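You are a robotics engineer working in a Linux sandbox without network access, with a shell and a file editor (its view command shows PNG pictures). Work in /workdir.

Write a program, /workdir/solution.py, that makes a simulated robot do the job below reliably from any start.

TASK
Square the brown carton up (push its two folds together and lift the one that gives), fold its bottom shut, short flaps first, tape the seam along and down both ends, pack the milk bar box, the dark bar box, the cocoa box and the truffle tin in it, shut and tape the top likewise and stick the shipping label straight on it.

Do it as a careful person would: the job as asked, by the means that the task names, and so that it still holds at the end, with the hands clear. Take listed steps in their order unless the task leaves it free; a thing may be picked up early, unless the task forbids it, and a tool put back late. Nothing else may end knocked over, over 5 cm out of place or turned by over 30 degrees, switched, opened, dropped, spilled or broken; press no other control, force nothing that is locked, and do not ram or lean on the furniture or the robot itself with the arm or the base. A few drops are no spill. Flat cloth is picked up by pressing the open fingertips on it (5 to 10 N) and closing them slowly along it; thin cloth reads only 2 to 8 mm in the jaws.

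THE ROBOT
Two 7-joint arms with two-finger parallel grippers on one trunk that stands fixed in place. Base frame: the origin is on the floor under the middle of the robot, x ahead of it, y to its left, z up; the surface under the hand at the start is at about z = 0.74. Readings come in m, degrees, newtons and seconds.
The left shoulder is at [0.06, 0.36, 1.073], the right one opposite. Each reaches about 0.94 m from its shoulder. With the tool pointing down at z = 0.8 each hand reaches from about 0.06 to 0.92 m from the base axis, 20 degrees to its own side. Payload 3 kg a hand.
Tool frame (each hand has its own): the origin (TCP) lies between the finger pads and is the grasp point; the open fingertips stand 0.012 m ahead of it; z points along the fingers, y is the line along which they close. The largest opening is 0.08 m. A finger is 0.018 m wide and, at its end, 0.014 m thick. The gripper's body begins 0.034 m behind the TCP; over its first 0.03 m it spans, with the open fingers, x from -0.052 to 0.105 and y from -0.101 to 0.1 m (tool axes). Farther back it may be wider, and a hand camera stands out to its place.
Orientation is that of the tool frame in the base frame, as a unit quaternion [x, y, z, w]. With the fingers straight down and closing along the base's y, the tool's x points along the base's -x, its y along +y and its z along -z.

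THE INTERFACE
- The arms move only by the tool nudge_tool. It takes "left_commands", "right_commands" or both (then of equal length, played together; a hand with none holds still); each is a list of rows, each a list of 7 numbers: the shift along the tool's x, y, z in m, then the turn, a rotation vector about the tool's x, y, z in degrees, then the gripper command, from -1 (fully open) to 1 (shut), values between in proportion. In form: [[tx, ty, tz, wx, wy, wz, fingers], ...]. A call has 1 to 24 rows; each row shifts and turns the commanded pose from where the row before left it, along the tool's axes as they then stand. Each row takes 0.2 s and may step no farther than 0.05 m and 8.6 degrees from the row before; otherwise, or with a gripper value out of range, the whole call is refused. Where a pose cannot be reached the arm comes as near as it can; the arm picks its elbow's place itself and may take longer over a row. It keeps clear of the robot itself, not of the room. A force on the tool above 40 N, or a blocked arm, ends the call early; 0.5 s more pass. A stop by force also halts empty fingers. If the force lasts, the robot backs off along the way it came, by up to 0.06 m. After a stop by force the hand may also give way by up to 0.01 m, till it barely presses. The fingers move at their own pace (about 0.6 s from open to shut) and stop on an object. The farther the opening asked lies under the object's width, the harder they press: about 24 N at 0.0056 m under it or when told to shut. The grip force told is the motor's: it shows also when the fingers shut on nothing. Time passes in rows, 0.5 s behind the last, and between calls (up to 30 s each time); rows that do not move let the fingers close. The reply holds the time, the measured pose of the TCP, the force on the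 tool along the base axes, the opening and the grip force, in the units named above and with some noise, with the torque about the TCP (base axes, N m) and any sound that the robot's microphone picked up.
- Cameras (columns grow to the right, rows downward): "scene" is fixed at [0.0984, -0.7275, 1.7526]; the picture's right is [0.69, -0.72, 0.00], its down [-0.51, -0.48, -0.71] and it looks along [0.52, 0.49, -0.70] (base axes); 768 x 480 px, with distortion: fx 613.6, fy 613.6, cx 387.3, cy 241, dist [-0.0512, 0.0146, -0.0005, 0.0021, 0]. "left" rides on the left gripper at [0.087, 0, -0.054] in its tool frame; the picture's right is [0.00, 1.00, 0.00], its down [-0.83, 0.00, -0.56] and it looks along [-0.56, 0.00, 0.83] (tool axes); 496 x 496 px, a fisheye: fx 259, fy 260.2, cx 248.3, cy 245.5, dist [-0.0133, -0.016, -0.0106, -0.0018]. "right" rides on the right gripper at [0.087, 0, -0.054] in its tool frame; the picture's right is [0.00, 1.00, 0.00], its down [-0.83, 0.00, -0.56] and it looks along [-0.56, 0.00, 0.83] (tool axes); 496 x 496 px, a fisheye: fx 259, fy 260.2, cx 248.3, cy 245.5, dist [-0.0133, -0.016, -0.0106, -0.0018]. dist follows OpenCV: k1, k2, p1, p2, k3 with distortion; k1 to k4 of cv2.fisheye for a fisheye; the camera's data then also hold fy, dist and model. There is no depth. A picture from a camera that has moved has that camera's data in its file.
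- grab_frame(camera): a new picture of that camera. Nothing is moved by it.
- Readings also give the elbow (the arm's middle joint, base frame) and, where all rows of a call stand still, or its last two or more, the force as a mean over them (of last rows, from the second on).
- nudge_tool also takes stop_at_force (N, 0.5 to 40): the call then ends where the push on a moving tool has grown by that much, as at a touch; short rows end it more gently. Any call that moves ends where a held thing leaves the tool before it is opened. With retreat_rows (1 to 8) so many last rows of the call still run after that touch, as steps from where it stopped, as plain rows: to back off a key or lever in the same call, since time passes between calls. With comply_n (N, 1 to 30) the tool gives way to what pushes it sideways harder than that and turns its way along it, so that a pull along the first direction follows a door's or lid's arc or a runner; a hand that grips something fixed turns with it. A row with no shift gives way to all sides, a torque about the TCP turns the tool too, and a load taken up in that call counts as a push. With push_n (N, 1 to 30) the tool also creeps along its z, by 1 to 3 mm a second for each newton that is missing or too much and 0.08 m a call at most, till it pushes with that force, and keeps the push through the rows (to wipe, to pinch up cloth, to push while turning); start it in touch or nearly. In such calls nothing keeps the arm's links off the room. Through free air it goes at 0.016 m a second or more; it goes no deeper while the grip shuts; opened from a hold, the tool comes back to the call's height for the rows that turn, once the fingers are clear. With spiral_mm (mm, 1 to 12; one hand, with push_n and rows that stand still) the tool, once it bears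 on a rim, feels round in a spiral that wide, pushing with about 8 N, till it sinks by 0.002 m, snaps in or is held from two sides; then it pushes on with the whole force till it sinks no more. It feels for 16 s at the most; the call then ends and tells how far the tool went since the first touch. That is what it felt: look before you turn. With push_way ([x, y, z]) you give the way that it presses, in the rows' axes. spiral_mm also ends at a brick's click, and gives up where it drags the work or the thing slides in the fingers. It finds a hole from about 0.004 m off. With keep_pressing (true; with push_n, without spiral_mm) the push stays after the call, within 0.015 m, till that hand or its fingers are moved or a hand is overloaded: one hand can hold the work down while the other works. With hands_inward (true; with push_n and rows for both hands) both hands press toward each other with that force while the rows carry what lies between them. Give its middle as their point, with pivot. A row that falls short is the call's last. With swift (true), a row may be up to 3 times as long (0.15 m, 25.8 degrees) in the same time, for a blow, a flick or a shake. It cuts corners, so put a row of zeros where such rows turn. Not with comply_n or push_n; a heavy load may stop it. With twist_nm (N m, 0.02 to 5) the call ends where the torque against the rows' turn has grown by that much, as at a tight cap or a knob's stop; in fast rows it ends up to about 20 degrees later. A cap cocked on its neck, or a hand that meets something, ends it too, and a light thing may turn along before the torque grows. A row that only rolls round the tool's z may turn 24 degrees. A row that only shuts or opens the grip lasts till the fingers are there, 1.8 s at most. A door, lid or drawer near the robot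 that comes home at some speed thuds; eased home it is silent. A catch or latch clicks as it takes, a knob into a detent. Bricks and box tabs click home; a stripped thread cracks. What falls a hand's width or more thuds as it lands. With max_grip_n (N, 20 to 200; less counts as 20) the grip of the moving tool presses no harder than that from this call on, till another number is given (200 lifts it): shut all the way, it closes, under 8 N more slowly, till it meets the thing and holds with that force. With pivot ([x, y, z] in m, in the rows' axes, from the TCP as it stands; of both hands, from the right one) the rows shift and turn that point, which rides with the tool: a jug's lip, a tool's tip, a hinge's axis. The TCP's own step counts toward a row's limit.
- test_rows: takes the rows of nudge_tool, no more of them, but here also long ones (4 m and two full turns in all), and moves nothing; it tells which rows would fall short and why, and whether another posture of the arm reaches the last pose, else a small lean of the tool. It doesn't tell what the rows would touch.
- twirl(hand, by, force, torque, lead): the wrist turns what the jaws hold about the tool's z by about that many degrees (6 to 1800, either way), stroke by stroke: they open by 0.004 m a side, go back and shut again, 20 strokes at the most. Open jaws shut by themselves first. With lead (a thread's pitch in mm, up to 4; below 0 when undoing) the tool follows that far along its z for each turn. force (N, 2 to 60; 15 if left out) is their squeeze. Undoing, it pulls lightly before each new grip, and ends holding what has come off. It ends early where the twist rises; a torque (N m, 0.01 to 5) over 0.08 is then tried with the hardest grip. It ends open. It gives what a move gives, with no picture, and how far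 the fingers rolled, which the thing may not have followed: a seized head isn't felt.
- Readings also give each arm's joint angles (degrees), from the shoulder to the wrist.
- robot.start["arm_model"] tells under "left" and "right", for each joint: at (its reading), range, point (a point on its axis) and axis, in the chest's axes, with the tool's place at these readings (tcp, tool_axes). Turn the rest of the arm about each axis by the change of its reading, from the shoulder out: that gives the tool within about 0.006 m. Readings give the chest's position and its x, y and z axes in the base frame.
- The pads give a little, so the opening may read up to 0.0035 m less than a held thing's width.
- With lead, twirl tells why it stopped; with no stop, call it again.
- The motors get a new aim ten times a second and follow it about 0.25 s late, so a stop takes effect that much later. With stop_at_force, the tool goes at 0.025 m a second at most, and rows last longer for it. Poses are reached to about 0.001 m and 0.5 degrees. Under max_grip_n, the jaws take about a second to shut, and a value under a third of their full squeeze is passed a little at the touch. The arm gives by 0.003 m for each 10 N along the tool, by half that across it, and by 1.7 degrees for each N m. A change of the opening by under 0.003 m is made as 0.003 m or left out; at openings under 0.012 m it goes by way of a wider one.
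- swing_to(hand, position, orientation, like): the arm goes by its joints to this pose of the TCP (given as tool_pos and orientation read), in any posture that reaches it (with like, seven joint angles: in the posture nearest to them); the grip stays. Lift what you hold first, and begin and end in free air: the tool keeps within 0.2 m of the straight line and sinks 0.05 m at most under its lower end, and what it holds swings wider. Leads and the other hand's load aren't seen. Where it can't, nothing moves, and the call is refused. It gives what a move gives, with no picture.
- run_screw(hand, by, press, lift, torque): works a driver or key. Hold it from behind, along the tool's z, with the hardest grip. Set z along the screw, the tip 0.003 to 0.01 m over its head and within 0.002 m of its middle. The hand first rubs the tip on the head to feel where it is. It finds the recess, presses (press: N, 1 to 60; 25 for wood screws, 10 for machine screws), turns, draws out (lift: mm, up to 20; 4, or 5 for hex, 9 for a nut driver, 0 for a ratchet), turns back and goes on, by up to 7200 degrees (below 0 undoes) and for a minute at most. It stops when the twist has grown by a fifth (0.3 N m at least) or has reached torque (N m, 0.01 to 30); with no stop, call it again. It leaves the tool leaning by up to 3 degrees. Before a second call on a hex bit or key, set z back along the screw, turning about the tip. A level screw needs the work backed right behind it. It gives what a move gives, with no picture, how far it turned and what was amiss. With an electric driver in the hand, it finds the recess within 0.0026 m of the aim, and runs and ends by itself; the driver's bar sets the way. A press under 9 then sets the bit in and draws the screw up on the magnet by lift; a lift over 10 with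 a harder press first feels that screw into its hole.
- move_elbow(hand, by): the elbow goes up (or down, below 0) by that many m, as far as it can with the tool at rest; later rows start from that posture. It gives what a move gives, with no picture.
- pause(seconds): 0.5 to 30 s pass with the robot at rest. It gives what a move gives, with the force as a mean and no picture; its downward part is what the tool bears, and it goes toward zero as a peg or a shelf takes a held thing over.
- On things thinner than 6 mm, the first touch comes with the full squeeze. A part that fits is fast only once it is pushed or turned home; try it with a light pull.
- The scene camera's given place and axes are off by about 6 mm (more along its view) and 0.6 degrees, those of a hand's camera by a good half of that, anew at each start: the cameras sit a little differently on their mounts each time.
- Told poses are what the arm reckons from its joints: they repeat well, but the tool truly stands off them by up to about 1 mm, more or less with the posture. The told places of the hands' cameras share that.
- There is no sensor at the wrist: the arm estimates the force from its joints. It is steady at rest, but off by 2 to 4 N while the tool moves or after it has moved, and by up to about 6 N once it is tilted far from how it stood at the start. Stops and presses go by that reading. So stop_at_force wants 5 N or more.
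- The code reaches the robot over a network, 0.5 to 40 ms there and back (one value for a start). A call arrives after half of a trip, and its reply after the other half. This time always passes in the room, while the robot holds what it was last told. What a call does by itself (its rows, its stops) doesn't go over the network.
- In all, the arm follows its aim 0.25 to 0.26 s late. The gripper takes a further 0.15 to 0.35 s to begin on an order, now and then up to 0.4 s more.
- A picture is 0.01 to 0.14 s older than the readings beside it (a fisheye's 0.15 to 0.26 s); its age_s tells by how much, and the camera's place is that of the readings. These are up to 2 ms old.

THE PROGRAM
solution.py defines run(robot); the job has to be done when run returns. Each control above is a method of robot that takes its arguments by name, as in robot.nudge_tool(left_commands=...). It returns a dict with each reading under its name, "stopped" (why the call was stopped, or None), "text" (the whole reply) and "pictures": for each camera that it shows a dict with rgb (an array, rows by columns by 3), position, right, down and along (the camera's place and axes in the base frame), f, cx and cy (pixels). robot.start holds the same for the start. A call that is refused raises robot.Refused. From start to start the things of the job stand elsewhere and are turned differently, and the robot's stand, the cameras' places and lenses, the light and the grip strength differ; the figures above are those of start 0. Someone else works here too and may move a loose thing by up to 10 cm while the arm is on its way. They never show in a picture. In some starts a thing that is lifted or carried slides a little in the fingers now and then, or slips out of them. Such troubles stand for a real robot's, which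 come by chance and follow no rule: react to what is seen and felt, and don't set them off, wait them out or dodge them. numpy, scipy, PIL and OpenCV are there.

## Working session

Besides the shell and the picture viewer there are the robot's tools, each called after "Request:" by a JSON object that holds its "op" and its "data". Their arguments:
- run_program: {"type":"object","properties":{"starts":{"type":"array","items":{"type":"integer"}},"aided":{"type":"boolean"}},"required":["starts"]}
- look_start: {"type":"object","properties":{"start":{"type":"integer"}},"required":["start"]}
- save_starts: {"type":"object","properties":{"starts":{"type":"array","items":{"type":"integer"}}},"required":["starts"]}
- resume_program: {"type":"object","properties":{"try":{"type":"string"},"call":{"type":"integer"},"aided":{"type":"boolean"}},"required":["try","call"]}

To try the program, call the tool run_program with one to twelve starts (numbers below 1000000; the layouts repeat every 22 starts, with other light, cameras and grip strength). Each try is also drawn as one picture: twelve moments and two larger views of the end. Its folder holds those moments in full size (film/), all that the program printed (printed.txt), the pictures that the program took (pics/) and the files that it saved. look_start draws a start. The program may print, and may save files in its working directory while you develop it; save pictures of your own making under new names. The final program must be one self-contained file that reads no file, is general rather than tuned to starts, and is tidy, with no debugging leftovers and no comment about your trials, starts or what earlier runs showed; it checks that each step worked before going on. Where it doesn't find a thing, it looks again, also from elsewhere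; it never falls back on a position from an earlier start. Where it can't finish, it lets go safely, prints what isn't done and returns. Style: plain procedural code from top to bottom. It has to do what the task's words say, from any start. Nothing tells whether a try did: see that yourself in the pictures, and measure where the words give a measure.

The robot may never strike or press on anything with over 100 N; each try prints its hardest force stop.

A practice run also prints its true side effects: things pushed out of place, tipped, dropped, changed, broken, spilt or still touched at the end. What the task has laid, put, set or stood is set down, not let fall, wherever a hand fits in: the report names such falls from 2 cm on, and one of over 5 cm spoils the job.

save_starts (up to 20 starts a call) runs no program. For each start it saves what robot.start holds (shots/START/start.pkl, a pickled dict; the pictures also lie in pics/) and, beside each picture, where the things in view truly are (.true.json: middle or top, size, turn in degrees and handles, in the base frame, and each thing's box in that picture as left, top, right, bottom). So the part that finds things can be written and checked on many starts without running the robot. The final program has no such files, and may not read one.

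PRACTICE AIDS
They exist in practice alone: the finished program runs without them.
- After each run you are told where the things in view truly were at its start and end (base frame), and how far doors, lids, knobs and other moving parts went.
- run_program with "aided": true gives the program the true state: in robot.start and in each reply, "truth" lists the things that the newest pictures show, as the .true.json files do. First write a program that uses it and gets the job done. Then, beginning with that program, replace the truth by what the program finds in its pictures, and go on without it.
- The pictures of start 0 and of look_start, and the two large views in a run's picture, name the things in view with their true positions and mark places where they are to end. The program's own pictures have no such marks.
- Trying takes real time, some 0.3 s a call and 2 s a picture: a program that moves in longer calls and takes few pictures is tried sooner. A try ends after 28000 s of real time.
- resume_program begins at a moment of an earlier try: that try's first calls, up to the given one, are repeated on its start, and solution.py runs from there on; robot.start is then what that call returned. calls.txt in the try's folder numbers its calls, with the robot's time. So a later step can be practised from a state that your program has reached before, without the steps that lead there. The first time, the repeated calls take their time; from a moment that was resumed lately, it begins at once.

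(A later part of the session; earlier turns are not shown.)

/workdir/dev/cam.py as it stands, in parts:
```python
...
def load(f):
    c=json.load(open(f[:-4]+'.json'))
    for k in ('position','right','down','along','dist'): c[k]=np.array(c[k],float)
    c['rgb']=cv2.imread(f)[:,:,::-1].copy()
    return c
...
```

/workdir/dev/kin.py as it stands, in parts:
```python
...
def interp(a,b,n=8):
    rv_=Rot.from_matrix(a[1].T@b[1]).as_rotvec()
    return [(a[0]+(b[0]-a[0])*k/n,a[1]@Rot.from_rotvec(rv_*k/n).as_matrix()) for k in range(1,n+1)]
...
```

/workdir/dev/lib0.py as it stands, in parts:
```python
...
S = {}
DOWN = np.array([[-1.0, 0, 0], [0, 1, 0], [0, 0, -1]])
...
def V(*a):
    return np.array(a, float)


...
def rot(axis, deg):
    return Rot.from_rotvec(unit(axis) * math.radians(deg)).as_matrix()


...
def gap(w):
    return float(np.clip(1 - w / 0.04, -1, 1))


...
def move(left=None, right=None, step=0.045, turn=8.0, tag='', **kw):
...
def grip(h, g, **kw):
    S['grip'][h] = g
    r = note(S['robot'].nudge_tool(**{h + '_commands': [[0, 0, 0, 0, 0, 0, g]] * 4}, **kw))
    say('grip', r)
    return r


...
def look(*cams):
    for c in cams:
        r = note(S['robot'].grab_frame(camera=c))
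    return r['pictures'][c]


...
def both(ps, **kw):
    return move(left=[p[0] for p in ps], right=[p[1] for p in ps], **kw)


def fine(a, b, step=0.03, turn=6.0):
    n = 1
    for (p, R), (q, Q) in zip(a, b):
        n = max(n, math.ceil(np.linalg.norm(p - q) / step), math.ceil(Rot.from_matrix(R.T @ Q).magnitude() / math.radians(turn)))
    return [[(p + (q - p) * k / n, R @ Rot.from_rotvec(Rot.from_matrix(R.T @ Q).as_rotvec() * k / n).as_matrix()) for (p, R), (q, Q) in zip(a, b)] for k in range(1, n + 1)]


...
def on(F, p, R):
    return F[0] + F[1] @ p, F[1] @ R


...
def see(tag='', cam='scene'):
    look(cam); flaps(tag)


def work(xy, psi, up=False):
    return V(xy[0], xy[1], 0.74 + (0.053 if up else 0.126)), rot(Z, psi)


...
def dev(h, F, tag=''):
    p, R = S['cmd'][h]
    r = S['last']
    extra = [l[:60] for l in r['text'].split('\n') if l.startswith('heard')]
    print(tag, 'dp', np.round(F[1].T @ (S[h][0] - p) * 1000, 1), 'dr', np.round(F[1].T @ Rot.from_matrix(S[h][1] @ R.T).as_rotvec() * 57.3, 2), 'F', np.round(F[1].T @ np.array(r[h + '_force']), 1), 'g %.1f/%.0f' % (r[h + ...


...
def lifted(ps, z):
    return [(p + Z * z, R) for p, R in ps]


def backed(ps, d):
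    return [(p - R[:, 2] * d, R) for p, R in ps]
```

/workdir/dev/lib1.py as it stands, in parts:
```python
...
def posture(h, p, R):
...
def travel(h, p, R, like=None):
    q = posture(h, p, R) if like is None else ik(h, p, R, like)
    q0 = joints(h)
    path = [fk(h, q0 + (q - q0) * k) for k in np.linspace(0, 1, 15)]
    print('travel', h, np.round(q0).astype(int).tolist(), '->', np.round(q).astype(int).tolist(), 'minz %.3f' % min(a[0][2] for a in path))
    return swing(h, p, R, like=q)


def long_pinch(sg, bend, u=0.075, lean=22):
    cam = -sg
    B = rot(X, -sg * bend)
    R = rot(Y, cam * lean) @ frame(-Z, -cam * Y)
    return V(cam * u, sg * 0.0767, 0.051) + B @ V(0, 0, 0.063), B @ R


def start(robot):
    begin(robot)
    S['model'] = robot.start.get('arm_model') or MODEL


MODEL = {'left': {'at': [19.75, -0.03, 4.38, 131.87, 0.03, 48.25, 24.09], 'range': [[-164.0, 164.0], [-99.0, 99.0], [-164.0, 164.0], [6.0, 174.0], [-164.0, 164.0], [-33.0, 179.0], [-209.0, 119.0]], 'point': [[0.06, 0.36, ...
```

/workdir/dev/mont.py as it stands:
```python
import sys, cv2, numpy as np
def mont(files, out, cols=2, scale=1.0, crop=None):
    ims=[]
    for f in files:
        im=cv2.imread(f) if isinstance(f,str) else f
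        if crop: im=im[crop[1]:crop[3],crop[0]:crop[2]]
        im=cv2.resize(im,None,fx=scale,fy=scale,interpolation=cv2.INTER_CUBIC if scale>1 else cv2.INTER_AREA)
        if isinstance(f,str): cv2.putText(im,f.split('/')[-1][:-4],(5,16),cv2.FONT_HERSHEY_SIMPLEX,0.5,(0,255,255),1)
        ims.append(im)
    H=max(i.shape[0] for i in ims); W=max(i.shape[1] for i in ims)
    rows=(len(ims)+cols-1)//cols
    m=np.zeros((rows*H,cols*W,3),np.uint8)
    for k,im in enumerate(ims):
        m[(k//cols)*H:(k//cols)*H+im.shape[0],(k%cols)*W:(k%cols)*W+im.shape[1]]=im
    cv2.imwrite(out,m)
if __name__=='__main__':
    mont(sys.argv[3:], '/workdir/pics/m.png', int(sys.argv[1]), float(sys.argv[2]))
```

```bash
cd /workdir; cat > dev/lay.py <<'E'
import json,glob,numpy as np,cv2,math
def truth(s):
    T={}
    for f in sorted(glob.glob('/workdir/shots/%d/pics/*.true.json'%s)):
        d=json.load(open(f))
        for t in (d if isinstance(d,list) else d['things']): T[t['name']]=t
    return T
if __name__=='__main__':
    tiles=[]
    for s in range(20):
        T=truth(s); im=np.full((250,400,3),255,np.uint8)
        px=lambda p:(int((0.45-p[1])*320),int((1.1-p[0])*320))
        def rect(c,l,w,yaw,col):
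            a=math.radians(yaw); e=np.array([math.cos(a),math.sin(a)]); n=np.array([-e[1],e[0]]); c=np.array(c[:2])
            cv2.polylines(im,[np.array([px(c+e*l/2*i+n*w/2*j) for i,j in((1,1),(1,-1),(-1,-1),(-1,1))])],True,col,1,cv2.LINE_AA)
        for n,col in(('milk bar box',(0,160,0)),('dark bar box',(200,0,0)),('cocoa box',(0,130,255))):
            if n in T: rect(T[n]['centre'],.09,.052,T[n]['yaw'],col)
        if 'truffle tin' in T: cv2.circle(im,px(T['truffle tin']['centre']),9,(0,0,220),1)
        for n in T:
            if 'feeder' in n: rect(T[n]['centre'],T[n]['size'][0],T[n]['size'][1],T[n]['yaw'],(0,0,0))
        t=T.get('shipping label')
        if t: rect(t['centre'],.076,.114,t['yaw'],(160,0,160)); print(s,t['centre'],t['yaw'],[ (n,T[n]['centre'],T[n]['yaw']) for n in T if 'feeder' in n])
        t=T['brown carton']; a=math.radians(t['yaw']); rect(np.array(t['centre'][:2])+0.075*np.array([math.cos(a),math.sin(a)]),.37,.254,t['yaw'],(40,90,140))
        t=T.get('red tape gun')
        if t: rect(t['centre'],.307,.125,t['yaw'],(0,0,150))
        rect((0.68,-0.2),.227,.157,-20,(170,170,170))
        cv2.line(im,px((.53,.45)),px((.53,-.8)),(0,0,0),1); cv2.putText(im,str(s),(4,20),0,.6,(0,0,0),1); im[:,-1]=0; im[-1]=0
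        tiles.append(im[:205])
    cv2.imwrite('/workdir/pics/m.png',np.vstack([np.hstack(tiles[i:i+4]) for i in range(0,20,4)]))
E
python3 dev/lay.py
```

```text
0 [0.88, 0.1, 0.815] -90.0 []Traceback (most recent call last):
  File "/workdir/dev/lay.py", line 23, in <module>
    t=T['brown carton']; a=math.radians(t['yaw']); rect(np.array(t['centre'][:2])+0.075*np.array([math.cos(a),math.sin(a)]),.37,.254,t['yaw'],(40,90,140))
      ~^^^^^^^^^^^^^^^^
KeyError: 'brown carton'
```

View /workdir/pics/m.png

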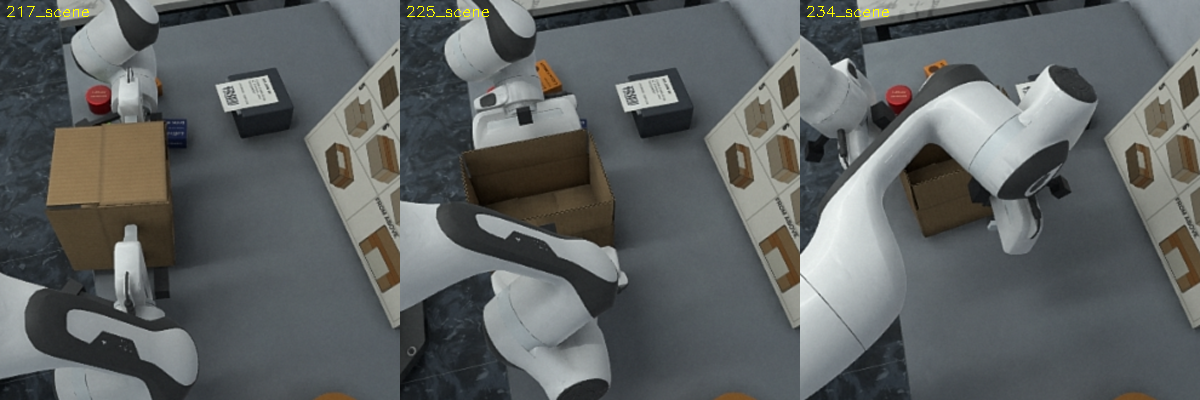

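```bash
cd /workdir; python3 - <<'E'
import re
s=open('dev/lay.py').read()
s=s.replace("t=T['brown carton']; a=","t=T.get('brown carton',dict(centre=[9,9],yaw=0)); a=")
s=s.replace("print(s,t['centre'],t['yaw'],[ (n,T[n]['centre'],T[n]['yaw']) for n in T if 'feeder' in n])","a=math.radians(t['yaw']+90); rect(np.array(t['centre'][:2])+0.026*np.array([math.cos(a),math.sin(a)]),.118,.12,t['yaw'],(0,0,0))")
open('dev/lay.py','w').write(s)
E
python3 dev/lay.py
```

```text
(no output)
```

View /workdir/pics/m.png

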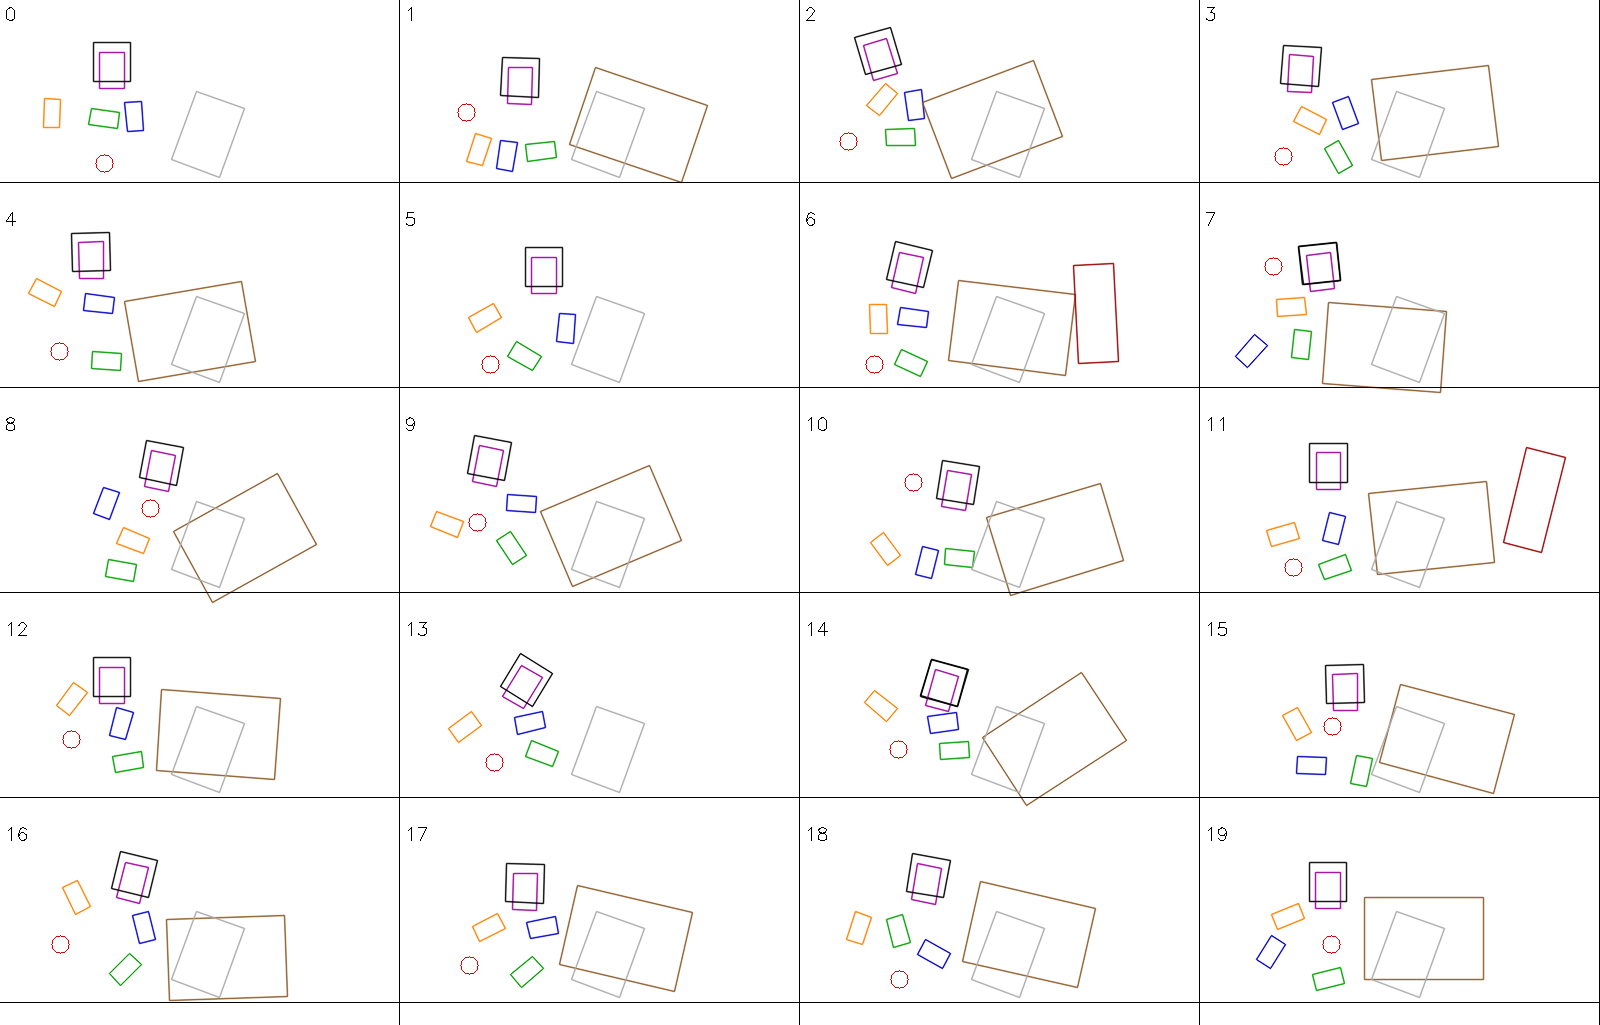

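```bash
cd /workdir
cat >> dev/lib1.py <<'E'


def box_grasp(phi, a, h, roll=0):
    return V(a, 0, h), rot(X, roll) @ rot(Y, -phi) @ np.diag([1.0, -1, -1])


def box_place(F, u, v, hang, roll, floor):
    R = rot(Z, -90) @ rot(Y, hang) @ rot(X, roll)
    c = np.array([(x, y, z) for x in (-.045, .045) for y in (-.026, .026) for z in (0, .036)]) @ R.T
    low = V(0, -0.026 * np.sign(roll), 0)
    return on(F, V(u + low[1] - (R @ low)[0], v, floor - 0.053 - c[:, 2].min()), R)
E
cat > dev/e34.py <<'E'

def run(robot):
    start(robot)
    F = work((0.652, -0.168), -2, True)
    both([lifted([S['left'], S['right']], 0.03)], tag=None)
    travel('right', V(0.6, -0.45, 1.05), DOWN)
    goods = {'cocoa box': (0.711, 0.191, 106, 0.062), 'dark bar box': (0.73, 0.03, 166 - 180, -0.062), 'milk bar box': (0.609, 0.029, 110 - 180, 0)}
    for n, (x, y, yaw, u) in goods.items():
        if n == 'cocoa box': yaw -= 180
        B = V(x, y, 0.74), rot(Z, yaw)
        g = box_grasp(27, -0.019, 0.034) if u else box_grasp(31, -0.032, 0.034)
        p, R = on(B, *g)
        travel('left', V(p[0], p[1] + 0.03, 1.02), R)
        move(left=[(p + Z * 0.05, R, -1), (p, R)], step=0.03, tag='at')
        grip('left', 1)
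        move(left=[(p + Z * 0.05, R), (V(p[0], p[1] + 0.03, 1.0), R)], tag='up'); look('left'); print(S['truth'][n])
        Q = box_place(F, u, -0.013 if u else -0.008, 13 if u else 24, 19 * np.sign(u), 0.0072 if u else 0.0036)
        p, R = on(Q, *g)
        top = V(p[0] - 0.4 * u, p[1], 1.0)
        move(left=[(top, R)], tag='over')
        move(left=[(p + Z * 0.04 - X * 0.1 * u, R), (p + Z * 0.01, R)], step=0.02, tag='in'); dev('left', F)
        move(left=[(p, R)], step=0.003, tag=None); dev('left', F); look('left'); print(S['truth'].get(n)); see()
        grip('left', gap(0.062))
        move(left=[(p + Z * 0.04 - X * 0.1 * u, R), (top, R)], step=0.03, tag='out'); look('left'); print(S['truth'].get(n))
E
cat dev/lib0.py dev/lib1.py dev/e34.py > solution.py; tail -2 runs/041_start11/calls.txt
```

```text
204 279.8 s nudge_tool
205 279.8 s grab_frame
```

Request:
{"op": "resume_program", "data": {"try": "041_start11", "call": 205, "aided": true}}

```text
start 11: the program ran to its end; ended at 357 s after 41 calls; force stops 0; side effects: cocoa box was let fall 2 cm into its place; picture: runs/042_start11/film.png
truly, at the start (base frame, m): brown carton middle [0.724, -0.2, 0.742], turned -84.0 degrees; milk bar box middle [0.609, 0.029, 0.758], turned 110.0 degrees; brown carton inside top [0.679, -0.204, 0.818], turned -84.0 degrees; dark bar box middle [0.73, 0.03, 0.758], turned 166.0 degrees; cocoa box middle [0.711, 0.191, 0.758], turned 106.0 degrees; truffle tin middle [0.608, 0.157, 0.758], turned -12.0 degrees; shipping label middle [0.909, 0.049, 0.815], turned -90.0 degrees; brown carton back bottom flap middle [0.65, -0.358, 0.751], turned to 0.0 degrees (shut 90.0, open 0.0); brown carton back wall middle [0.739, -0.349, 0.751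], turned to 178.0 degrees (shut 90.0, open 0.0); brown carton front bottom flap middle [0.635, -0.208, 0.742], turned to 0.0 degrees (shut 90.0, open 0.0); brown carton left bottom flap middle [0.636, -0.173, 0.748], turned to 0.0 degrees (shut 90.0, open 0.0); brown carton left wall middle [0.72, -0.165, 0.748], turned to 2.0 degrees (shut 90.0, open 0.0); brown carton back top flap middle [0.827, -0.34, 0.751], turned to 0.0 degrees (shut 90.0, open 0.0); brown carton front top flap middle [0.812, -0.191, 0.742], turned to 0.0 degrees (shut 90.0, open 0.0); brown carton left top flap middle [0.805, -0.156, 0.748], turned to 0.0 degrees (shut 90.0, open 0.0); red tape gun middle [0.819, -0.595, 0.769], turned -14.0 degrees
truly, at the end (base frame, m): brown carton middle [0.627, -0.247, 0.792], turned 166.0 degrees; milk bar box middle [0.652, -0.178, 0.763], turned 86.0 degrees; brown carton inside top [0.645, -0.172, 0.748], turned 166.0 degrees; dark bar box middle [0.594, -0.179, 0.765], turned 88.0 degrees; cocoa box middle [0.707, -0.208, 0.765], turned 83.0 degrees; truffle tin middle [0.608, 0.157, 0.758], turned -12.0 degrees; shipping label middle [0.909, 0.049, 0.815], turned -90.0 degrees; brown carton back top flap middle [0.662, -0.078, 0.877], turned to -28.5 degrees (shut 90.0, open 0.0); brown carton front top flap middle [0.623, -0.264, 0.877], turned to -28.1 degrees (shut 90.0, open 0.0); brown carton left top flap middle [0.776, -0.203, 0.868], turned to -41.5 degrees (shut 90.0, open 0.0); brown carton right top flap middle [0.509, -0.14, 0.868], turned to -40.5 degrees (shut 90.0, open 0.0); brown carton back wall middle [0.657, -0.096, 0.792], turned to 92.6 degrees (shut 90.0, open 0.0); brown carton left wall middle [0.751, -0.198, 0.792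], turned to 87.4 degrees (shut 90.0, open 0.0); brown carton right wall middle [0.534, -0.144, 0.792], turned to 87.4 degrees (shut 90.0, open 0.0); brown carton back bottom flap middle [0.648, -0.133, 0.742], turned to 90.0 degrees (shut 90.0, open 0.0); brown carton front bottom flap middle [0.636, -0.21, 0.742], turned to 90.1 degrees (shut 90.0, open 0.0)
truly, parts that move: brown carton back bottom flap turns from 90 (shut) to 0 (open) degrees: 0 at the start, 0 to 90.1 on the way, 90 at the end; brown carton back wall turns from 90 (shut) to 0 (open) degrees: 178 at the start, 92.6 to 178 on the way, 92.6 at the end; brown carton front bottom flap turns from 90 (shut) to 0 (open) degrees: 0 at the start, 0 to 90.2 on the way, 90.1 at the end; brown carton left bottom flap turns from 90 (shut) to 0 (open) degrees: 0 at the start, 0 to 89.9 on the way, 89.8 at the end; brown carton left wall turns from 90 (shut) to 0 (open) degrees: 2 at the start, 2 to 87.4 on the way, 87.4 at the end; brown carton back top flap turns from 90 (shut) to 0 (open) degrees: 0 at the start, -60.6 to 0.7 on the way, -28.5 at the end; brown carton front top flap turns from 90 (shut) to 0 (open) degrees: 0 at the start, -60.9 to 1.2 on the way, -28.1 at the end; brown carton left top flap turns from 90 (shut) to 0 (open) degrees: 0 at the start, -84.5 to 0 on the way, -41.5 at the end
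 51.8/23 [] 
 dp [-0.1  0.1 -0.3] dr [-0.08 -0.13 -0.11] F [-1.6  2.5 -2.3] g 51.8/22 [] 
{'name': 'dark bar box', 'centre': [0.597, -0.182, 0.782], 'size': [0.09, 0.052, 0.036], 'yaw': 88.0, 'tilt': 23, 'foot_top_z': [0.747, 0.817]}
 KB=90 KT=-28 KW=93 FB=90 FT=-28 LB=90 LW=87 RB=90 RT=-41 RW=87 ([0.627, -0.246, 0.792], 166.0, 90) F [-2, 3, -2] [0, 2, 0] g 51.8 50.2
grip t=328 |l 0.602 -0.168 0.801 F[-2, 2, 0] g61.8 |r 0.600 -0.450 1.050 F[0, 2, 0] g50.2
    >> stops so far: 3
out t=330 |l 0.627 -0.168 0.999 F[-1, 2, -1] g61.8 |r 0.600 -0.450 1.050 F[-1, 2, 0] g50.2
    >> stops so far: 3
{'name': 'dark bar box', 'centre': [0.593, -0.179, 0.765], 'size': [0.09, 0.052, 0.036], 'yaw': 88.0, 'tilt': 0, 'foot_top_z': [0.747, 0.783]}
travel left [15, 86, 107, 38, -78, 102, -209] -> [26, 5, -2, 126, 42, 33, 101] minz 0.966
swing t=338 |l 0.598 0.090 1.020 F[-2, 2, 0] g61.8 |r 0.600 -0.450 1.050 F[-1, 0, -2] g50.2
    >> stops so far: 3
    q [18.7, 5.4, 5.5, 126.0, 41.5, 33.0, 101.5]
at t=341 |l 0.598 0.058 0.774 F[-2, 2, 2] g79.7 |r 0.600 -0.450 1.050 F[-1, -1, -2] g50.2
    >> stops so far: 3
grip t=343 |l 0.598 0.059 0.774 F[-3, 3, 2] g51.8 |r 0.600 -0.450 1.050 F[-1, 0, -2] g50.2
    >> stops so far: 3
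up t=345 |l 0.599 0.088 1.000 F[-2, 2, 0] g51.8 |r 0.600 -0.450 1.050 F[0, 0, -1] g50.2
    >> stops so far: 3
{'name': 'milk bar box', 'centre': [0.61, 0.058, 0.984], 'size': [0.09, 0.052, 0.036], 'yaw': 110.0, 'tilt': 0, 'foot_top_z': [0.966, 1.002]}
over t=348 |l 0.652 -0.159 1.001 F[0, 0, -1] g51.8 |r 0.600 -0.450 1.050 F[0, -1, 0] g50.2
    >> stops so far: 3
in t=351 |l 0.652 -0.161 0.815 F[-1, 1, -1] g51.8 |r 0.600 -0.450 1.050 F[0, 0, 0] g50.2
    >> stops so far: 3
 dp [ 0.  -0.2 -1.1] dr [ 0.03 -0.11  0.14] F [-1.4  1.4 -1.2] g 51.8/23 [] 
 dp [ 0.8 -0.9  4.6] dr [-0.54 -0.38 -0.01] F [-2.3  3.7  7. ] g 51.8/23 [] 
{'name': 'milk bar box', 'centre': [0.653, -0.184, 0.782], 'size': [0.09, 0.052, 0.036], 'yaw': 88.0, 'tilt': 26, 'foot_top_z': [0.746, 0.818]}
 KB=90 KT=-28 KW=93 FB=90 FT=-28 LB=90 LT=-42 LW=87 RB=90 RW=87 ([0.627, -0.247, 0.792], 166.0, 90) F [-2, 4, 7] [0, 0, 0] g 51.8 50.2
grip t=355 |l 0.653 -0.162 0.811 F[-1, 0, 0] g61.8 |r 0.600 -0.450 1.050 F[0, 0, 0] g50.2
    >> stops so far: 3
out t=357 |l 0.652 -0.161 0.999 F[0, 1, 1] g61.8 |r 0.600 -0.450 1.050 F[0, 0, 0] g50.2
    >> stops so far: 3
{'name': 'milk bar box', 'centre': [0.652, -0.178, 0.763], 'size': [0.09, 0.052, 0.036], 'yaw': 86.0, 'tilt': 4, 'foot_top_z': [0.743, 0.783]}
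```

```bash
cd /workdir; head -42 runs/042_start11/printed.txt | grep -v "stops so far" | cut -c1-200; ls runs/042_start11/pics/*.png | tail -12; cat dev/sv.py
```

```text
None t=281 |l 0.516 -0.169 0.898 F[-1, 0, -1] g50.2 |r 0.779 -0.169 0.930 F[-1, 0, 0] g50.2
    >> left hand out of reach, approached as far as the arm can: row 1 (row 1: the arm would meet the other arm; short by 0.029 m and 0.0 degrees)
travel right [-15, 54, 46, 72, -39, 69, -147] -> [-11, 1, 1, 120, 0, 58, -9] minz 0.930
swing t=285 |l 0.516 -0.169 0.897 F[0, 0, 0] g50.2 |r 0.600 -0.450 1.050 F[1, 0, 0] g50.2
    q [-18.0, 1.2, 8.5, 120.4, 0.0, 58.5, -9.4]
travel left [31, 40, 23, 90, -18, 54, 59] -> [9, 17, -4, 107, 35, 51, 90] minz 0.898
swing t=287 |l 0.706 0.238 1.020 F[-3, 2, 0] g50.2 |r 0.600 -0.450 1.050 F[0, -1, 1] g50.2
    q [8.6, 17.5, -3.1, 106.5, 34.1, 50.9, 91.0]
at t=290 |l 0.706 0.209 0.775 F[-2, 2, 2] g80.0 |r 0.600 -0.450 1.050 F[-1, -1, 1] g50.2
grip t=292 |l 0.706 0.209 0.775 F[-1, 3, 2] g51.2 |r 0.600 -0.450 1.050 F[-1, -1, 1] g50.2
up t=294 |l 0.705 0.239 1.000 F[-1, 2, -1] g51.2 |r 0.600 -0.450 1.050 F[-1, 0, 0] g50.2
{'name': 'cocoa box', 'centre': [0.711, 0.22, 0.984], 'size': [0.09, 0.052, 0.036], 'yaw': 106.0, 'tilt': 0, 'foot_top_z': [0.966, 1.002]}
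over t=297 |l 0.676 -0.172 1.001 F[-2, 1, 1] g51.2 |r 0.600 -0.450 1.050 F[-1, -2, 0] g50.2
in t=299 |l 0.702 -0.172 0.812 F[-2, 2, 0] g51.2 |r 0.600 -0.450 1.050 F[0, -2, 1] g50.2
 dp [ 0.5 -1.   1.2] dr [-0.05  0.06  0.23] F [-2.2  1.8  0.2] g 51.2/23 [] 
 dp [ 0.6 -1.4  1.3] dr [-0.06 -0.1   0.25] F [-1.8  0.6  1.9] g 51.2/23 [] 
{'name': 'cocoa box', 'centre': [0.704, -0.194, 0.791], 'size': [0.09, 0.052, 0.036], 'yaw': 79.0, 'tilt': 23, 'foot_top_z': [0.756, 0.826]}
 KB=90 KT=-28 KW=93 FB=90 FT=-28 LB=90 LT=-47 LW=87 RB=90 RW=87 ([0.626, -0.23, 0.792], 164.0, 90) F [-2, 1, 2] [-1, -2, 1] g 51.2 50.2
grip t=303 |l 0.702 -0.173 0.802 F[-1, 2, 3] g62.1 |r 0.600 -0.450 1.050 F[-1, -2, 1] g50.2
out t=305 |l 0.677 -0.172 1.000 F[-2, 1, 1] g62.1 |r 0.600 -0.450 1.050 F[-1, -1, 0] g50.2
{'name': 'cocoa box', 'centre': [0.707, -0.198, 0.765], 'size': [0.09, 0.052, 0.036], 'yaw': 80.0, 'tilt': 0, 'foot_top_z': [0.747, 0.783]}
travel left [51, 43, -15, 74, 15, 42, 114] -> [19, 21, 5, 107, -15, 26, -158] minz 1.000
swing t=312 |l 0.712 0.065 1.020 F[0, -1, 1] g62.1 |r 0.600 -0.450 1.050 F[1, 2, -1] g50.2
    q [20.1, 21.4, 4.7, 106.5, -14.8, 26.2, -158.1]
at t=314 |l 0.712 0.034 0.774 F[-1, 0, 2] g80.0 |r 0.600 -0.450 1.050 F[0, 1, 0] g50.2
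grip t=316 |l 0.712 0.035 0.774 F[-1, 0, 2] g51.8 |r 0.600 -0.450 1.050 F[0, 1, 0] g50.2
up t=318 |l 0.711 0.065 1.000 F[0, 0, -1] g51.8 |r 0.600 -0.450 1.050 F[-1, 2, 0] g50.2
{'name': 'dark bar box', 'centre': [0.729, 0.06, 0.984], 'size': [0.09, 0.052, 0.036], 'yaw': 166.0, 'tilt': 0, 'foot_top_z': [0.966, 1.002]}
runs/042_start11/pics/267_left.png
runs/042_start11/pics/272_left.png
runs/042_start11/pics/273_scene.png
runs/042_start11/pics/276_left.png
runs/042_start11/pics/282_left.png
runs/042_start11/pics/286_left.png
runs/042_start11/pics/287_scene.png
runs/042_start11/pics/290_left.png
runs/042_start11/pics/296_left.png
runs/042_start11/pics/300_left.png
runs/042_start11/pics/301_scene.png
runs/042_start11/pics/304_left.png
import mont,glob,cv2,sys
run=sys.argv[1]; sel=sys.argv[2]; box=[int(a) for a in sys.argv[3:6]] or [220,100,330]
f=[x for x in sorted(glob.glob('/workdir/runs/%s*/pics/*.png'%run),key=lambda x:int(x.split('/')[-1].split('_')[0]))]
f=[f[int(i)] for i in sel.split(',') if i] if ',' in sel else f[-int(sel):]
n=len(f); ims=[]
for x in f:
    im=cv2.imread(x)
    if 'scene' in x: im=im[box[1]:box[1]+box[2],box[0]:box[0]+box[2]]
    im=cv2.resize(im,(400,400),interpolation=cv2.INTER_AREA if im.shape[0]>400 else cv2.INTER_CUBIC)
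    cv2.putText(im,x.split('/')[-1][:-4],(5,16),cv2.FONT_HERSHEY_SIMPLEX,0.5,(0,255,255),1)
    ims.append(im)
mont.mont(ims,'/workdir/pics/m.png',min(n,3) if n!=4 else 2)
```

```bash
cd /workdir/dev; python3 sv.py 042 -12,-11,-10,-3,-2,-1 200 130 300
```

```text
(no output)
```

View /workdir/pics/m.png

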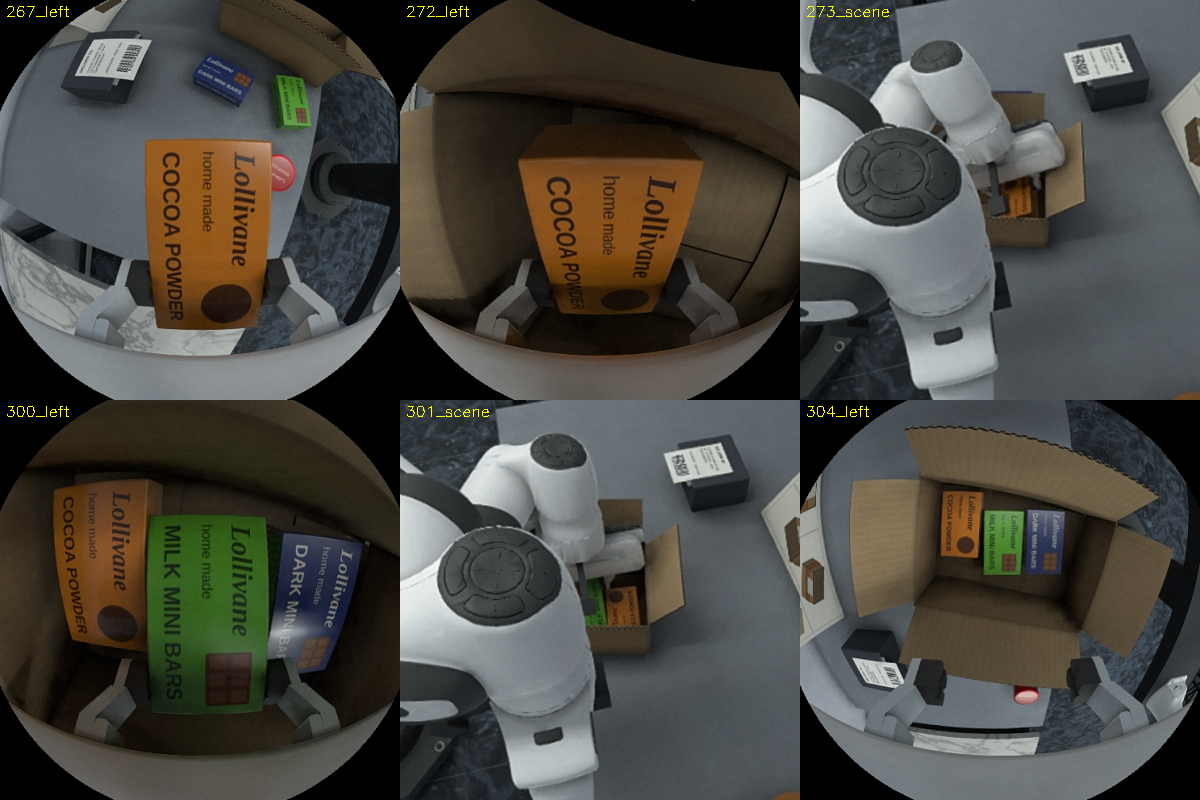

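```bash
cd /workdir
cd dev; cat lib0.py lib1.py > lib.py; cat > k9.py <<'E'
from lib import *
S['model']=MODEL
def bp(F,u,v,hang,roll,floor,s):
    R = rot(Z, 90*s) @ rot(Y, hang) @ rot(X, -s*roll)
    c = np.array([(x, y, z) for x in (-.045, .045) for y in (-.026, .026) for z in (0, .036)]) @ R.T
    return on(F, V(u-np.sign(u)*0.0015, s*v, floor - 0.053 - c[:, 2].min()), R)
for s in (1,-1):
  for psi in (-30,-20,-10,0,10):
    for c in ((0.63,-0.15),(0.645,-0.17),(0.66,-0.19),(0.68,-0.2)):
        F=work(c,psi,True); o=[]
        P=[on(bp(F,u,0.013,13,19*np.sign(u),0.0072,s),*box_grasp(27,-0.019,0.034)) for u in (0.062,-0.062)]+[on(bp(F,0,0.008,24,0,0.0036,s),*box_grasp(31,-0.032,0.034))]
        P.append(on((F[0]+Z*-0.0134,F[1]@rot(Z,90*s)),*box_grasp(16,0,0.033)))
        for p,R in P:
            q=posture('left',p,R); q2=posture('left',V(p[0],p[1]+0.01,0.98),R)
            o.append('-- ' if q is None else '%3d/%4d%s'%(q[3],q[6],'!' if q2 is None else ' '))
        print(s,psi,c,*o)
E
python3 k9.py
```

```text
1 -30 (0.63, -0.15)  61/ -62   48/ -79   61/ -74   57/ -67 
1 -30 (0.645, -0.17)  43/ -62  --   43/ -74   34/ -71 
1 -30 (0.66, -0.19) --  --  --  -- 
1 -30 (0.68, -0.2) --  --  --  -- 
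1 -20 (0.63, -0.15)  57/ -52   39/ -71   58/ -65   51/ -59 
1 -20 (0.645, -0.17)  30/ -53  --   36/ -65  -- 
1 -20 (0.66, -0.19) --  --  --  -- 
1 -20 (0.68, -0.2) --  --  --  -- 
1 -10 (0.63, -0.15)  52/ -44  --   55/ -54   44/ -51 
1 -10 (0.645, -0.17) --  --  --  -- 
1 -10 (0.66, -0.19) --  --  --  -- 
1 -10 (0.68, -0.2) --  --  --  -- 
1 0 (0.63, -0.15)  46/ -35  --   52/ -45   30/ -43!
1 0 (0.645, -0.17) --  --  --  -- 
1 0 (0.66, -0.19) --  --  --  -- 
1 0 (0.68, -0.2) --  --  --  -- 
1 10 (0.63, -0.15)  39/ -26  --   49/ -36  -- 
1 10 (0.645, -0.17) --  --  --  -- 
1 10 (0.66, -0.19) --  --  --  -- 
1 10 (0.68, -0.2) --  --  --  -- 
-1 -30 (0.63, -0.15)  68/  79   62/  98   67/  93   69/  88 
-1 -30 (0.645, -0.17)  56/  81   46/ 100   54/  95   56/  90 
-1 -30 (0.66, -0.19)  30/  85  --  --   32/  93 
-1 -30 (0.68, -0.2) --  --  --  -- 
-1 -20 (0.63, -0.15)  71/  89   67/ 105   70/ 105   72/  96 
-1 -20 (0.645, -0.17)  60/  92   54/ 108   58/ 106   61/  98 
-1 -20 (0.66, -0.19)  42/  95  --   36/ 107   45/ 101 
-1 -20 (0.68, -0.2) --  --  --  -- 
-1 -10 (0.63, -0.15)  74/ 100   71/ 113   72/ 115   75/ 105 
-1 -10 (0.645, -0.17)  63/ 102   59/ 115   60/ 115   65/ 107 
-1 -10 (0.66, -0.19)  48/ 105   40/ 115   42/ 115   52/ 111 
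-1 -10 (0.68, -0.2) --  --  --  -- 
-1 0 (0.63, -0.15)  75/ 110   73/ 115   72/ 115   78/ 115 
-1 0 (0.645, -0.17)  66/ 115   61/ 115   61/ 115   68/ 115 
-1 0 (0.66, -0.19)  52/ 115  --   44/ 115   56/ 115 
-1 0 (0.68, -0.2) --  --  --   35/ 115 
-1 10 (0.63, -0.15)  76/-205   77/-205   74/-205   79/ 115 
-1 10 (0.645, -0.17)  66/-205   67/-205   63/-205   70/-205 
-1 10 (0.66, -0.19)  53/-205   53/-205   48/-205   58/-205 
-1 10 (0.68, -0.2) --  --  --   41/-205 
```

```bash
cd /workdir
cat > dev/e35.py <<'E'

def run(robot):
    start(robot)
    F = work((0.6425, -0.1715), -14, True)
    g = box_grasp(18, 0, 0.031)
    p, R = on((V(0.608, 0.157, 0.74), rot(Z, -120)), *g)
    move(left=[(V(p[0], p[1], 1.0), R)], tag=None)
    move(left=[(p + Z * 0.05, R, -1), (p, R)], step=0.03, tag='at')
    grip('left', 1)
    move(left=[(V(p[0], p[1], 1.0), R)], tag='up')
    p, R = on((F[0] + V(0.008, -0.004, -0.053 + 0.0415), F[1] @ rot(Z, -90)), *g)
    move(left=[(V(p[0], p[1], 1.0), R), (p + Z * 0.01, R)], tag='over')
    move(left=[(p, R)], step=0.003, tag=None); dev('left', F); see('', 'left')
    grip('left', gap(0.068))
    move(left=[(V(p[0], p[1], 1.0), R)], tag='out'); see('', 'left'); print(S['truth']['truffle tin'])
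    pin = lambda b, F=F: [on(F, *long_pinch(sg, b)) for sg in (1, -1)]
    P = pin(28)
    move(left=[(backed(P, 0.1)[0][0], P[0][1], gap(0.04))], tag='l')
    travel('right', *lifted(backed(P, 0.1), 0.04)[1])
    S['grip'] = {'left': gap(0.04), 'right': gap(0.04)}
    both([backed(P, 0.05)], tag=None)
    both([P], step=0.02, tag='in')
    S['grip'] = {'left': 1, 'right': 1}
    both([P] * 5, tag=None); see()
    B = work((0.685, -0.2), -18, True)
    both([pin(28, work(F[0] + (B[0] - F[0]) * k, -14 - 4 * k, True)) for k in np.linspace(0, 1, 10)], tag='drag'); dev('left', B); dev('right', B); see()
    F = B
    S['grip'] = {'left': gap(0.04), 'right': gap(0.04)}
    both([pin(28, F)] * 5 + [backed(pin(28, F), 0.06)], tag=None); see('open')
    S['grip'] = {'left': gap(0.05), 'right': gap(0.05)}
    def short(th, off=0.0):
        out = []
        for n, lean in ((-X, 20), (X, 0)):
            out.append(on(F, *wipe_pose(n, th, lean * np.interp(th, [-20, 20], [0.5, 1]), off)))
        return out
    both(fine([S['cmd']['left'], S['cmd']['right']], lifted(short(-41, 0.012), 0.06)), tag='over')
    both([short(-41, 0.012)], step=0.02, tag='down'); see()
    t0 = -41
    for t1 in (-20, 0, 45, 90, 135):
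        r = both([short(t) for t in np.linspace(t0, t1, int((t1 - t0) / 5) + 1)], tag=None); see(t1)
        if r['stopped']: return
        t0 = t1
    both([short(t) for t in np.linspace(135, 55, 8)] + [lifted(short(55), 0.07)], tag=None); see('back'); see('', 'right')


def wipe_pose(n, th, lean, off=0.0):
    hinge = n * 0.112 + Z * 0.047 if abs(n[0]) > 0.5 else n * 0.0767 + Z * 0.051
    r = float(np.interp(th, [30, 130], [0.06, 0.045]))
    t, l = math.radians(th), math.radians(lean)
    d, m = -math.sin(t) * n + math.cos(t) * Z, math.cos(t) * n + math.sin(t) * Z
    z, x = -math.cos(l) * Z - math.sin(l) * n, math.cos(l) * n - math.sin(l) * Z
    if th + lean < 0:
        tip = hinge + 0.075 * d + 0.0018 * m + x * 0.009 + z * 0.015
    else:
        tip = hinge + r * d + m * (0.0018 + 0.009 * abs(x @ m))
    return tip - z * 0.012 + n * off, np.column_stack([x, np.cross(z, x), z])
E
cat dev/lib0.py dev/lib1.py dev/e35.py > solution.py; tail -1 runs/042_start11/calls.txt
```

```text
246 357.0 s grab_frame
```

Request:
{"op": "resume_program", "data": {"try": "042_start11", "call": 246, "aided": true}}

```text
start 11: the program ran to its end; ended at 403 s after 36 calls; force stops 3, the hardest at 42 N; side effects: pk carton left top is still touched; pk carton front top is still touched; dark bar box was let fall 3 cm into its place; cocoa box was let fall 3 cm into its place; picture: runs/043_start11/film.png
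truly, at the start (base frame, m): brown carton middle [0.724, -0.2, 0.742], turned -84.0 degrees; milk bar box middle [0.609, 0.029, 0.758], turned 110.0 degrees; brown carton inside top [0.679, -0.204, 0.818], turned -84.0 degrees; dark bar box middle [0.73, 0.03, 0.758], turned 166.0 degrees; cocoa box middle [0.711, 0.191, 0.758], turned 106.0 degrees; truffle tin middle [0.608, 0.157, 0.758], turned -12.0 degrees; shipping label middle [0.909, 0.049, 0.815], turned -90.0 degrees; brown carton back bottom flap middle [0.65, -0.358, 0.751], turned to 0.0 degrees (shut 90.0, open 0.0); brown carton back wall middle [0.739, -0.349, 0.751], turned to 178.0 degrees (shut 90.0, open 0.0); brown carton front bottom flap middle [0.635, -0.208, 0.742], turned to 0.0 degrees (shut 90.0, open 0.0); brown carton left bottom flap middle [0.636, -0.173, 0.748], turned to 0.0 degrees (shut 90.0, open 0.0); brown carton left wall middle [0.72, -0.165, 0.748], turned to 2.0 degrees (shut 90.0, open 0.0); brown carton back top flap middle [0.827, -0.34, 0.751], turned to 0.0 degrees (shut 90.0, open 0.0); brown carton front top flap middle [0.812, -0.191, 0.742], turned to 0.0 degrees (shut 90.0, open 0.0); brown carton left top flap middle [0.805, -0.156, 0.748], turned to 0.0 degrees (shut 90.0, open 0.0); red tape gun middle [0.819, -0.595, 0.769], turned -14.0 degrees
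truly, at the end (base frame, m): brown carton middle [0.577, -0.225, 0.792], turned 177.0 degrees; milk bar box middle [0.617, -0.136, 0.773], turned 88.0 degrees; brown carton inside top [0.581, -0.148, 0.748], turned 177.0 degrees; dark bar box middle [0.544, -0.13, 0.765], turned 102.0 degrees; cocoa box middle [0.66, -0.174, 0.765], turned 88.0 degrees; truffle tin middle [0.636, 0.137, 0.758], turned -7.0 degrees; shipping label middle [0.909, 0.049, 0.815], turned -90.0 degrees; brown carton left top flap middle [0.727, -0.154, 0.832], turned to -100.9 degrees (shut 90.0, open 0.0); brown carton front top flap middle [0.576, -0.25, 0.872], turned to -41.1 degrees (shut 90.0, open 0.0); brown carton left wall middle [0.689, -0.154, 0.792], turned to 87.4 degrees (shut 90.0, open 0.0); brown carton left bottom flap middle [0.651, -0.153, 0.745], turned to 89.7 degrees (shut 90.0, open 0.0); brown carton front bottom flap middle [0.579, -0.186, 0.742], turned to 90.0 degrees (shut 90.0, open 0.0); brown carton back wall middle [0.579, -0.071, 0.793], turned to 92.6 degrees (shut 90.0, open 0.0); brown carton back bottom flap middle [0.577, -0.109, 0.742], turned to 90.0 degrees (shut 90.0, open 0.0); brown carton back top flap middle [0.58, -0.038, 0.862], turned to -61.1 degrees (shut 90.0, open 0.0); brown carton right bottom flap middle [0.504, -0.142, 0.745], turned to 89.7 degrees (shut 90.0, open 0.0)
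truly, parts that move: brown carton back bottom flap turns from 90 (shut) to 0 (open) degrees: 0 at the start, 0 to 90 on the way, 90 at the end; brown carton back wall turns from 90 (shut) to 0 (open) degrees: 178 at the start, 92.6 to 178 on the way, 92.6 at the end; brown carton front bottom flap turns from 90 (shut) to 0 (open) degrees: 0 at the start, 0 to 90.2 on the way, 90 at the end; brown carton left bottom flap turns from 90 (shut) to 0 (open) degrees: 0 at the start, 0 to 89.8 on the way, 89.7 at the end; brown carton left wall turns from 90 (shut) to 0 (open) degrees: 2 at the start, 2 to 87.4 on the way, 87.4 at the end; brown carton back top flap turns from 90 (shut) to 0 (open) degrees: 0 at the start, -114.6 to 0 on the way, -61.1 at the end; brown carton front top flap turns from 90 (shut) to 0 (open) degrees: 0 at the start, -64 to 0 on the way, -41.1 at the end; brown carton left top flap turns from 90 (shut) to 0 (open) degrees: 0 at the start, -100.9 to 0 on the way, -100.9 at the end
 F [-3, 3, 1] [-2, 1, -1] g 0.0 0.0
open KB=90 KT=-62 KW=93 FT=-31 LT=-41 LW=87 RB=90 RT=-40 RW=87 ([0.623, -0.224, 0.792], 174.0, 90) F [-3, 3, 2] [-2, 2, -1] g 40.0 40.0
over t=390 |l 0.512 -0.142 0.968 F[0, 0, 0] g49.9 |r 0.855 -0.260 0.952 F[-1, 1, 0] g49.9
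    >> right hand out of reach, approached as far as the arm can: row 6 (row 6: the arm is stretched; short by 0.005 m and 1.0 degrees)
    >> stops so far: 5, the hardest at 42 N
down t=392 |l 0.511 -0.143 0.891 F[1, 0, 0] g49.9 |r 0.860 -0.257 0.892 F[0, -1, 0] g49.9
    >> stops so far: 5, the hardest at 42 N
 KB=90 KT=-62 KW=93 FT=-31 LT=-41 LW=87 RB=90 RT=-40 RW=87 ([0.623, -0.224, 0.792], 174.0, 90) F [1, 0, 0] [0, -1, 0] g 49.9 49.9
-20 KT=-62 KW=93 FB=90 FT=-31 LT=-41 LW=87 RB=90 RT=-40 RW=87 ([0.623, -0.224, 0.792], 174.0, 90) F [-1, 2, 0] [0, -2, 0] g 49.9 49.9
0 KT=-62 KW=93 FB=90 FT=-31 LT=-41 LW=87 RB=90 RT=-40 RW=87 ([0.623, -0.224, 0.792], 174.0, 90) F [-1, 0, 0] [0, 0, 0] g 49.9 49.9
45 KT=-62 KW=93 FB=90 FT=-31 LB=90 LT=-52 LW=87 RT=-40 RW=87 ([0.598, -0.216, 0.792], 173.0, 90) F [-1, 0, 2] [3, -1, 4] g 49.9 49.9
None t=402 |l 0.621 -0.183 0.873 F[-3, -4, 9] g49.9 |r 0.745 -0.220 0.875 F[1, -1, 4] g49.9
    >> right hand out of reach, approached as far as the arm can: row 7 (row 7: the arm would meet the other arm; short by 0.004 m and 0.0 degrees)
    >> stops so far: 5, the hardest at 42 N
90 KB=90 KT=-62 KW=93 FB=90 FT=-38 LB=90 LT=-72 LW=87 RB=90 ([0.582, -0.21, 0.792], 173.0, 90) F [-3, -4, 9] [1, -1, 4] g 49.9 49.9
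None t=402 |l 0.625 -0.178 0.859 F[-1, 0, 13] g50.2 |r 0.744 -0.219 0.868 F[3, -2, 3] g50.2
    >> right hand out of reach, approached as far as the arm can: row 1 (row 1: the arm would meet the other arm; short by 0.015 m and 0.0 degrees)
    >> stops so far: 5, the hardest at 42 N
135 KB=90 KT=-62 KW=93 FB=90 FT=-49 LB=90 LT=-78 LW=87 RB=90 ([0.582, -0.209, 0.792], 172.0, 90) F [-1, 0, 13] [3, -2, 3] g 50.2 50.2
None t=403 |l 0.624 -0.178 0.853 F[0, 1, 2] g49.9 |r 0.751 -0.220 0.843 F[0, 1, 0] g50.2
    >> stops so far: 6, the hardest at 42 N
    >> stopped in row 2 (left hand): the force on the tool passed its limit at 42 N (the readings are from after the stop); the commanded pose is now the measured one
back KB=90 KT=-61 KW=93 FB=90 FT=-40 LB=90 LT=-100 LW=87 RB=90 ([0.577, -0.225, 0.792], 177.0, 90) F [0, 1, 2] [0, 1, 0] g 49.9 50.2
 KB=90 KT=-61 KW=93 FB=90 FT=-41 LB=90 LT=-101 LW=87 RB=90 ([0.577, -0.225, 0.792], 177.0, 90) F [0, 1, 2] [0, 1, 0] g 49.9 50.2
```

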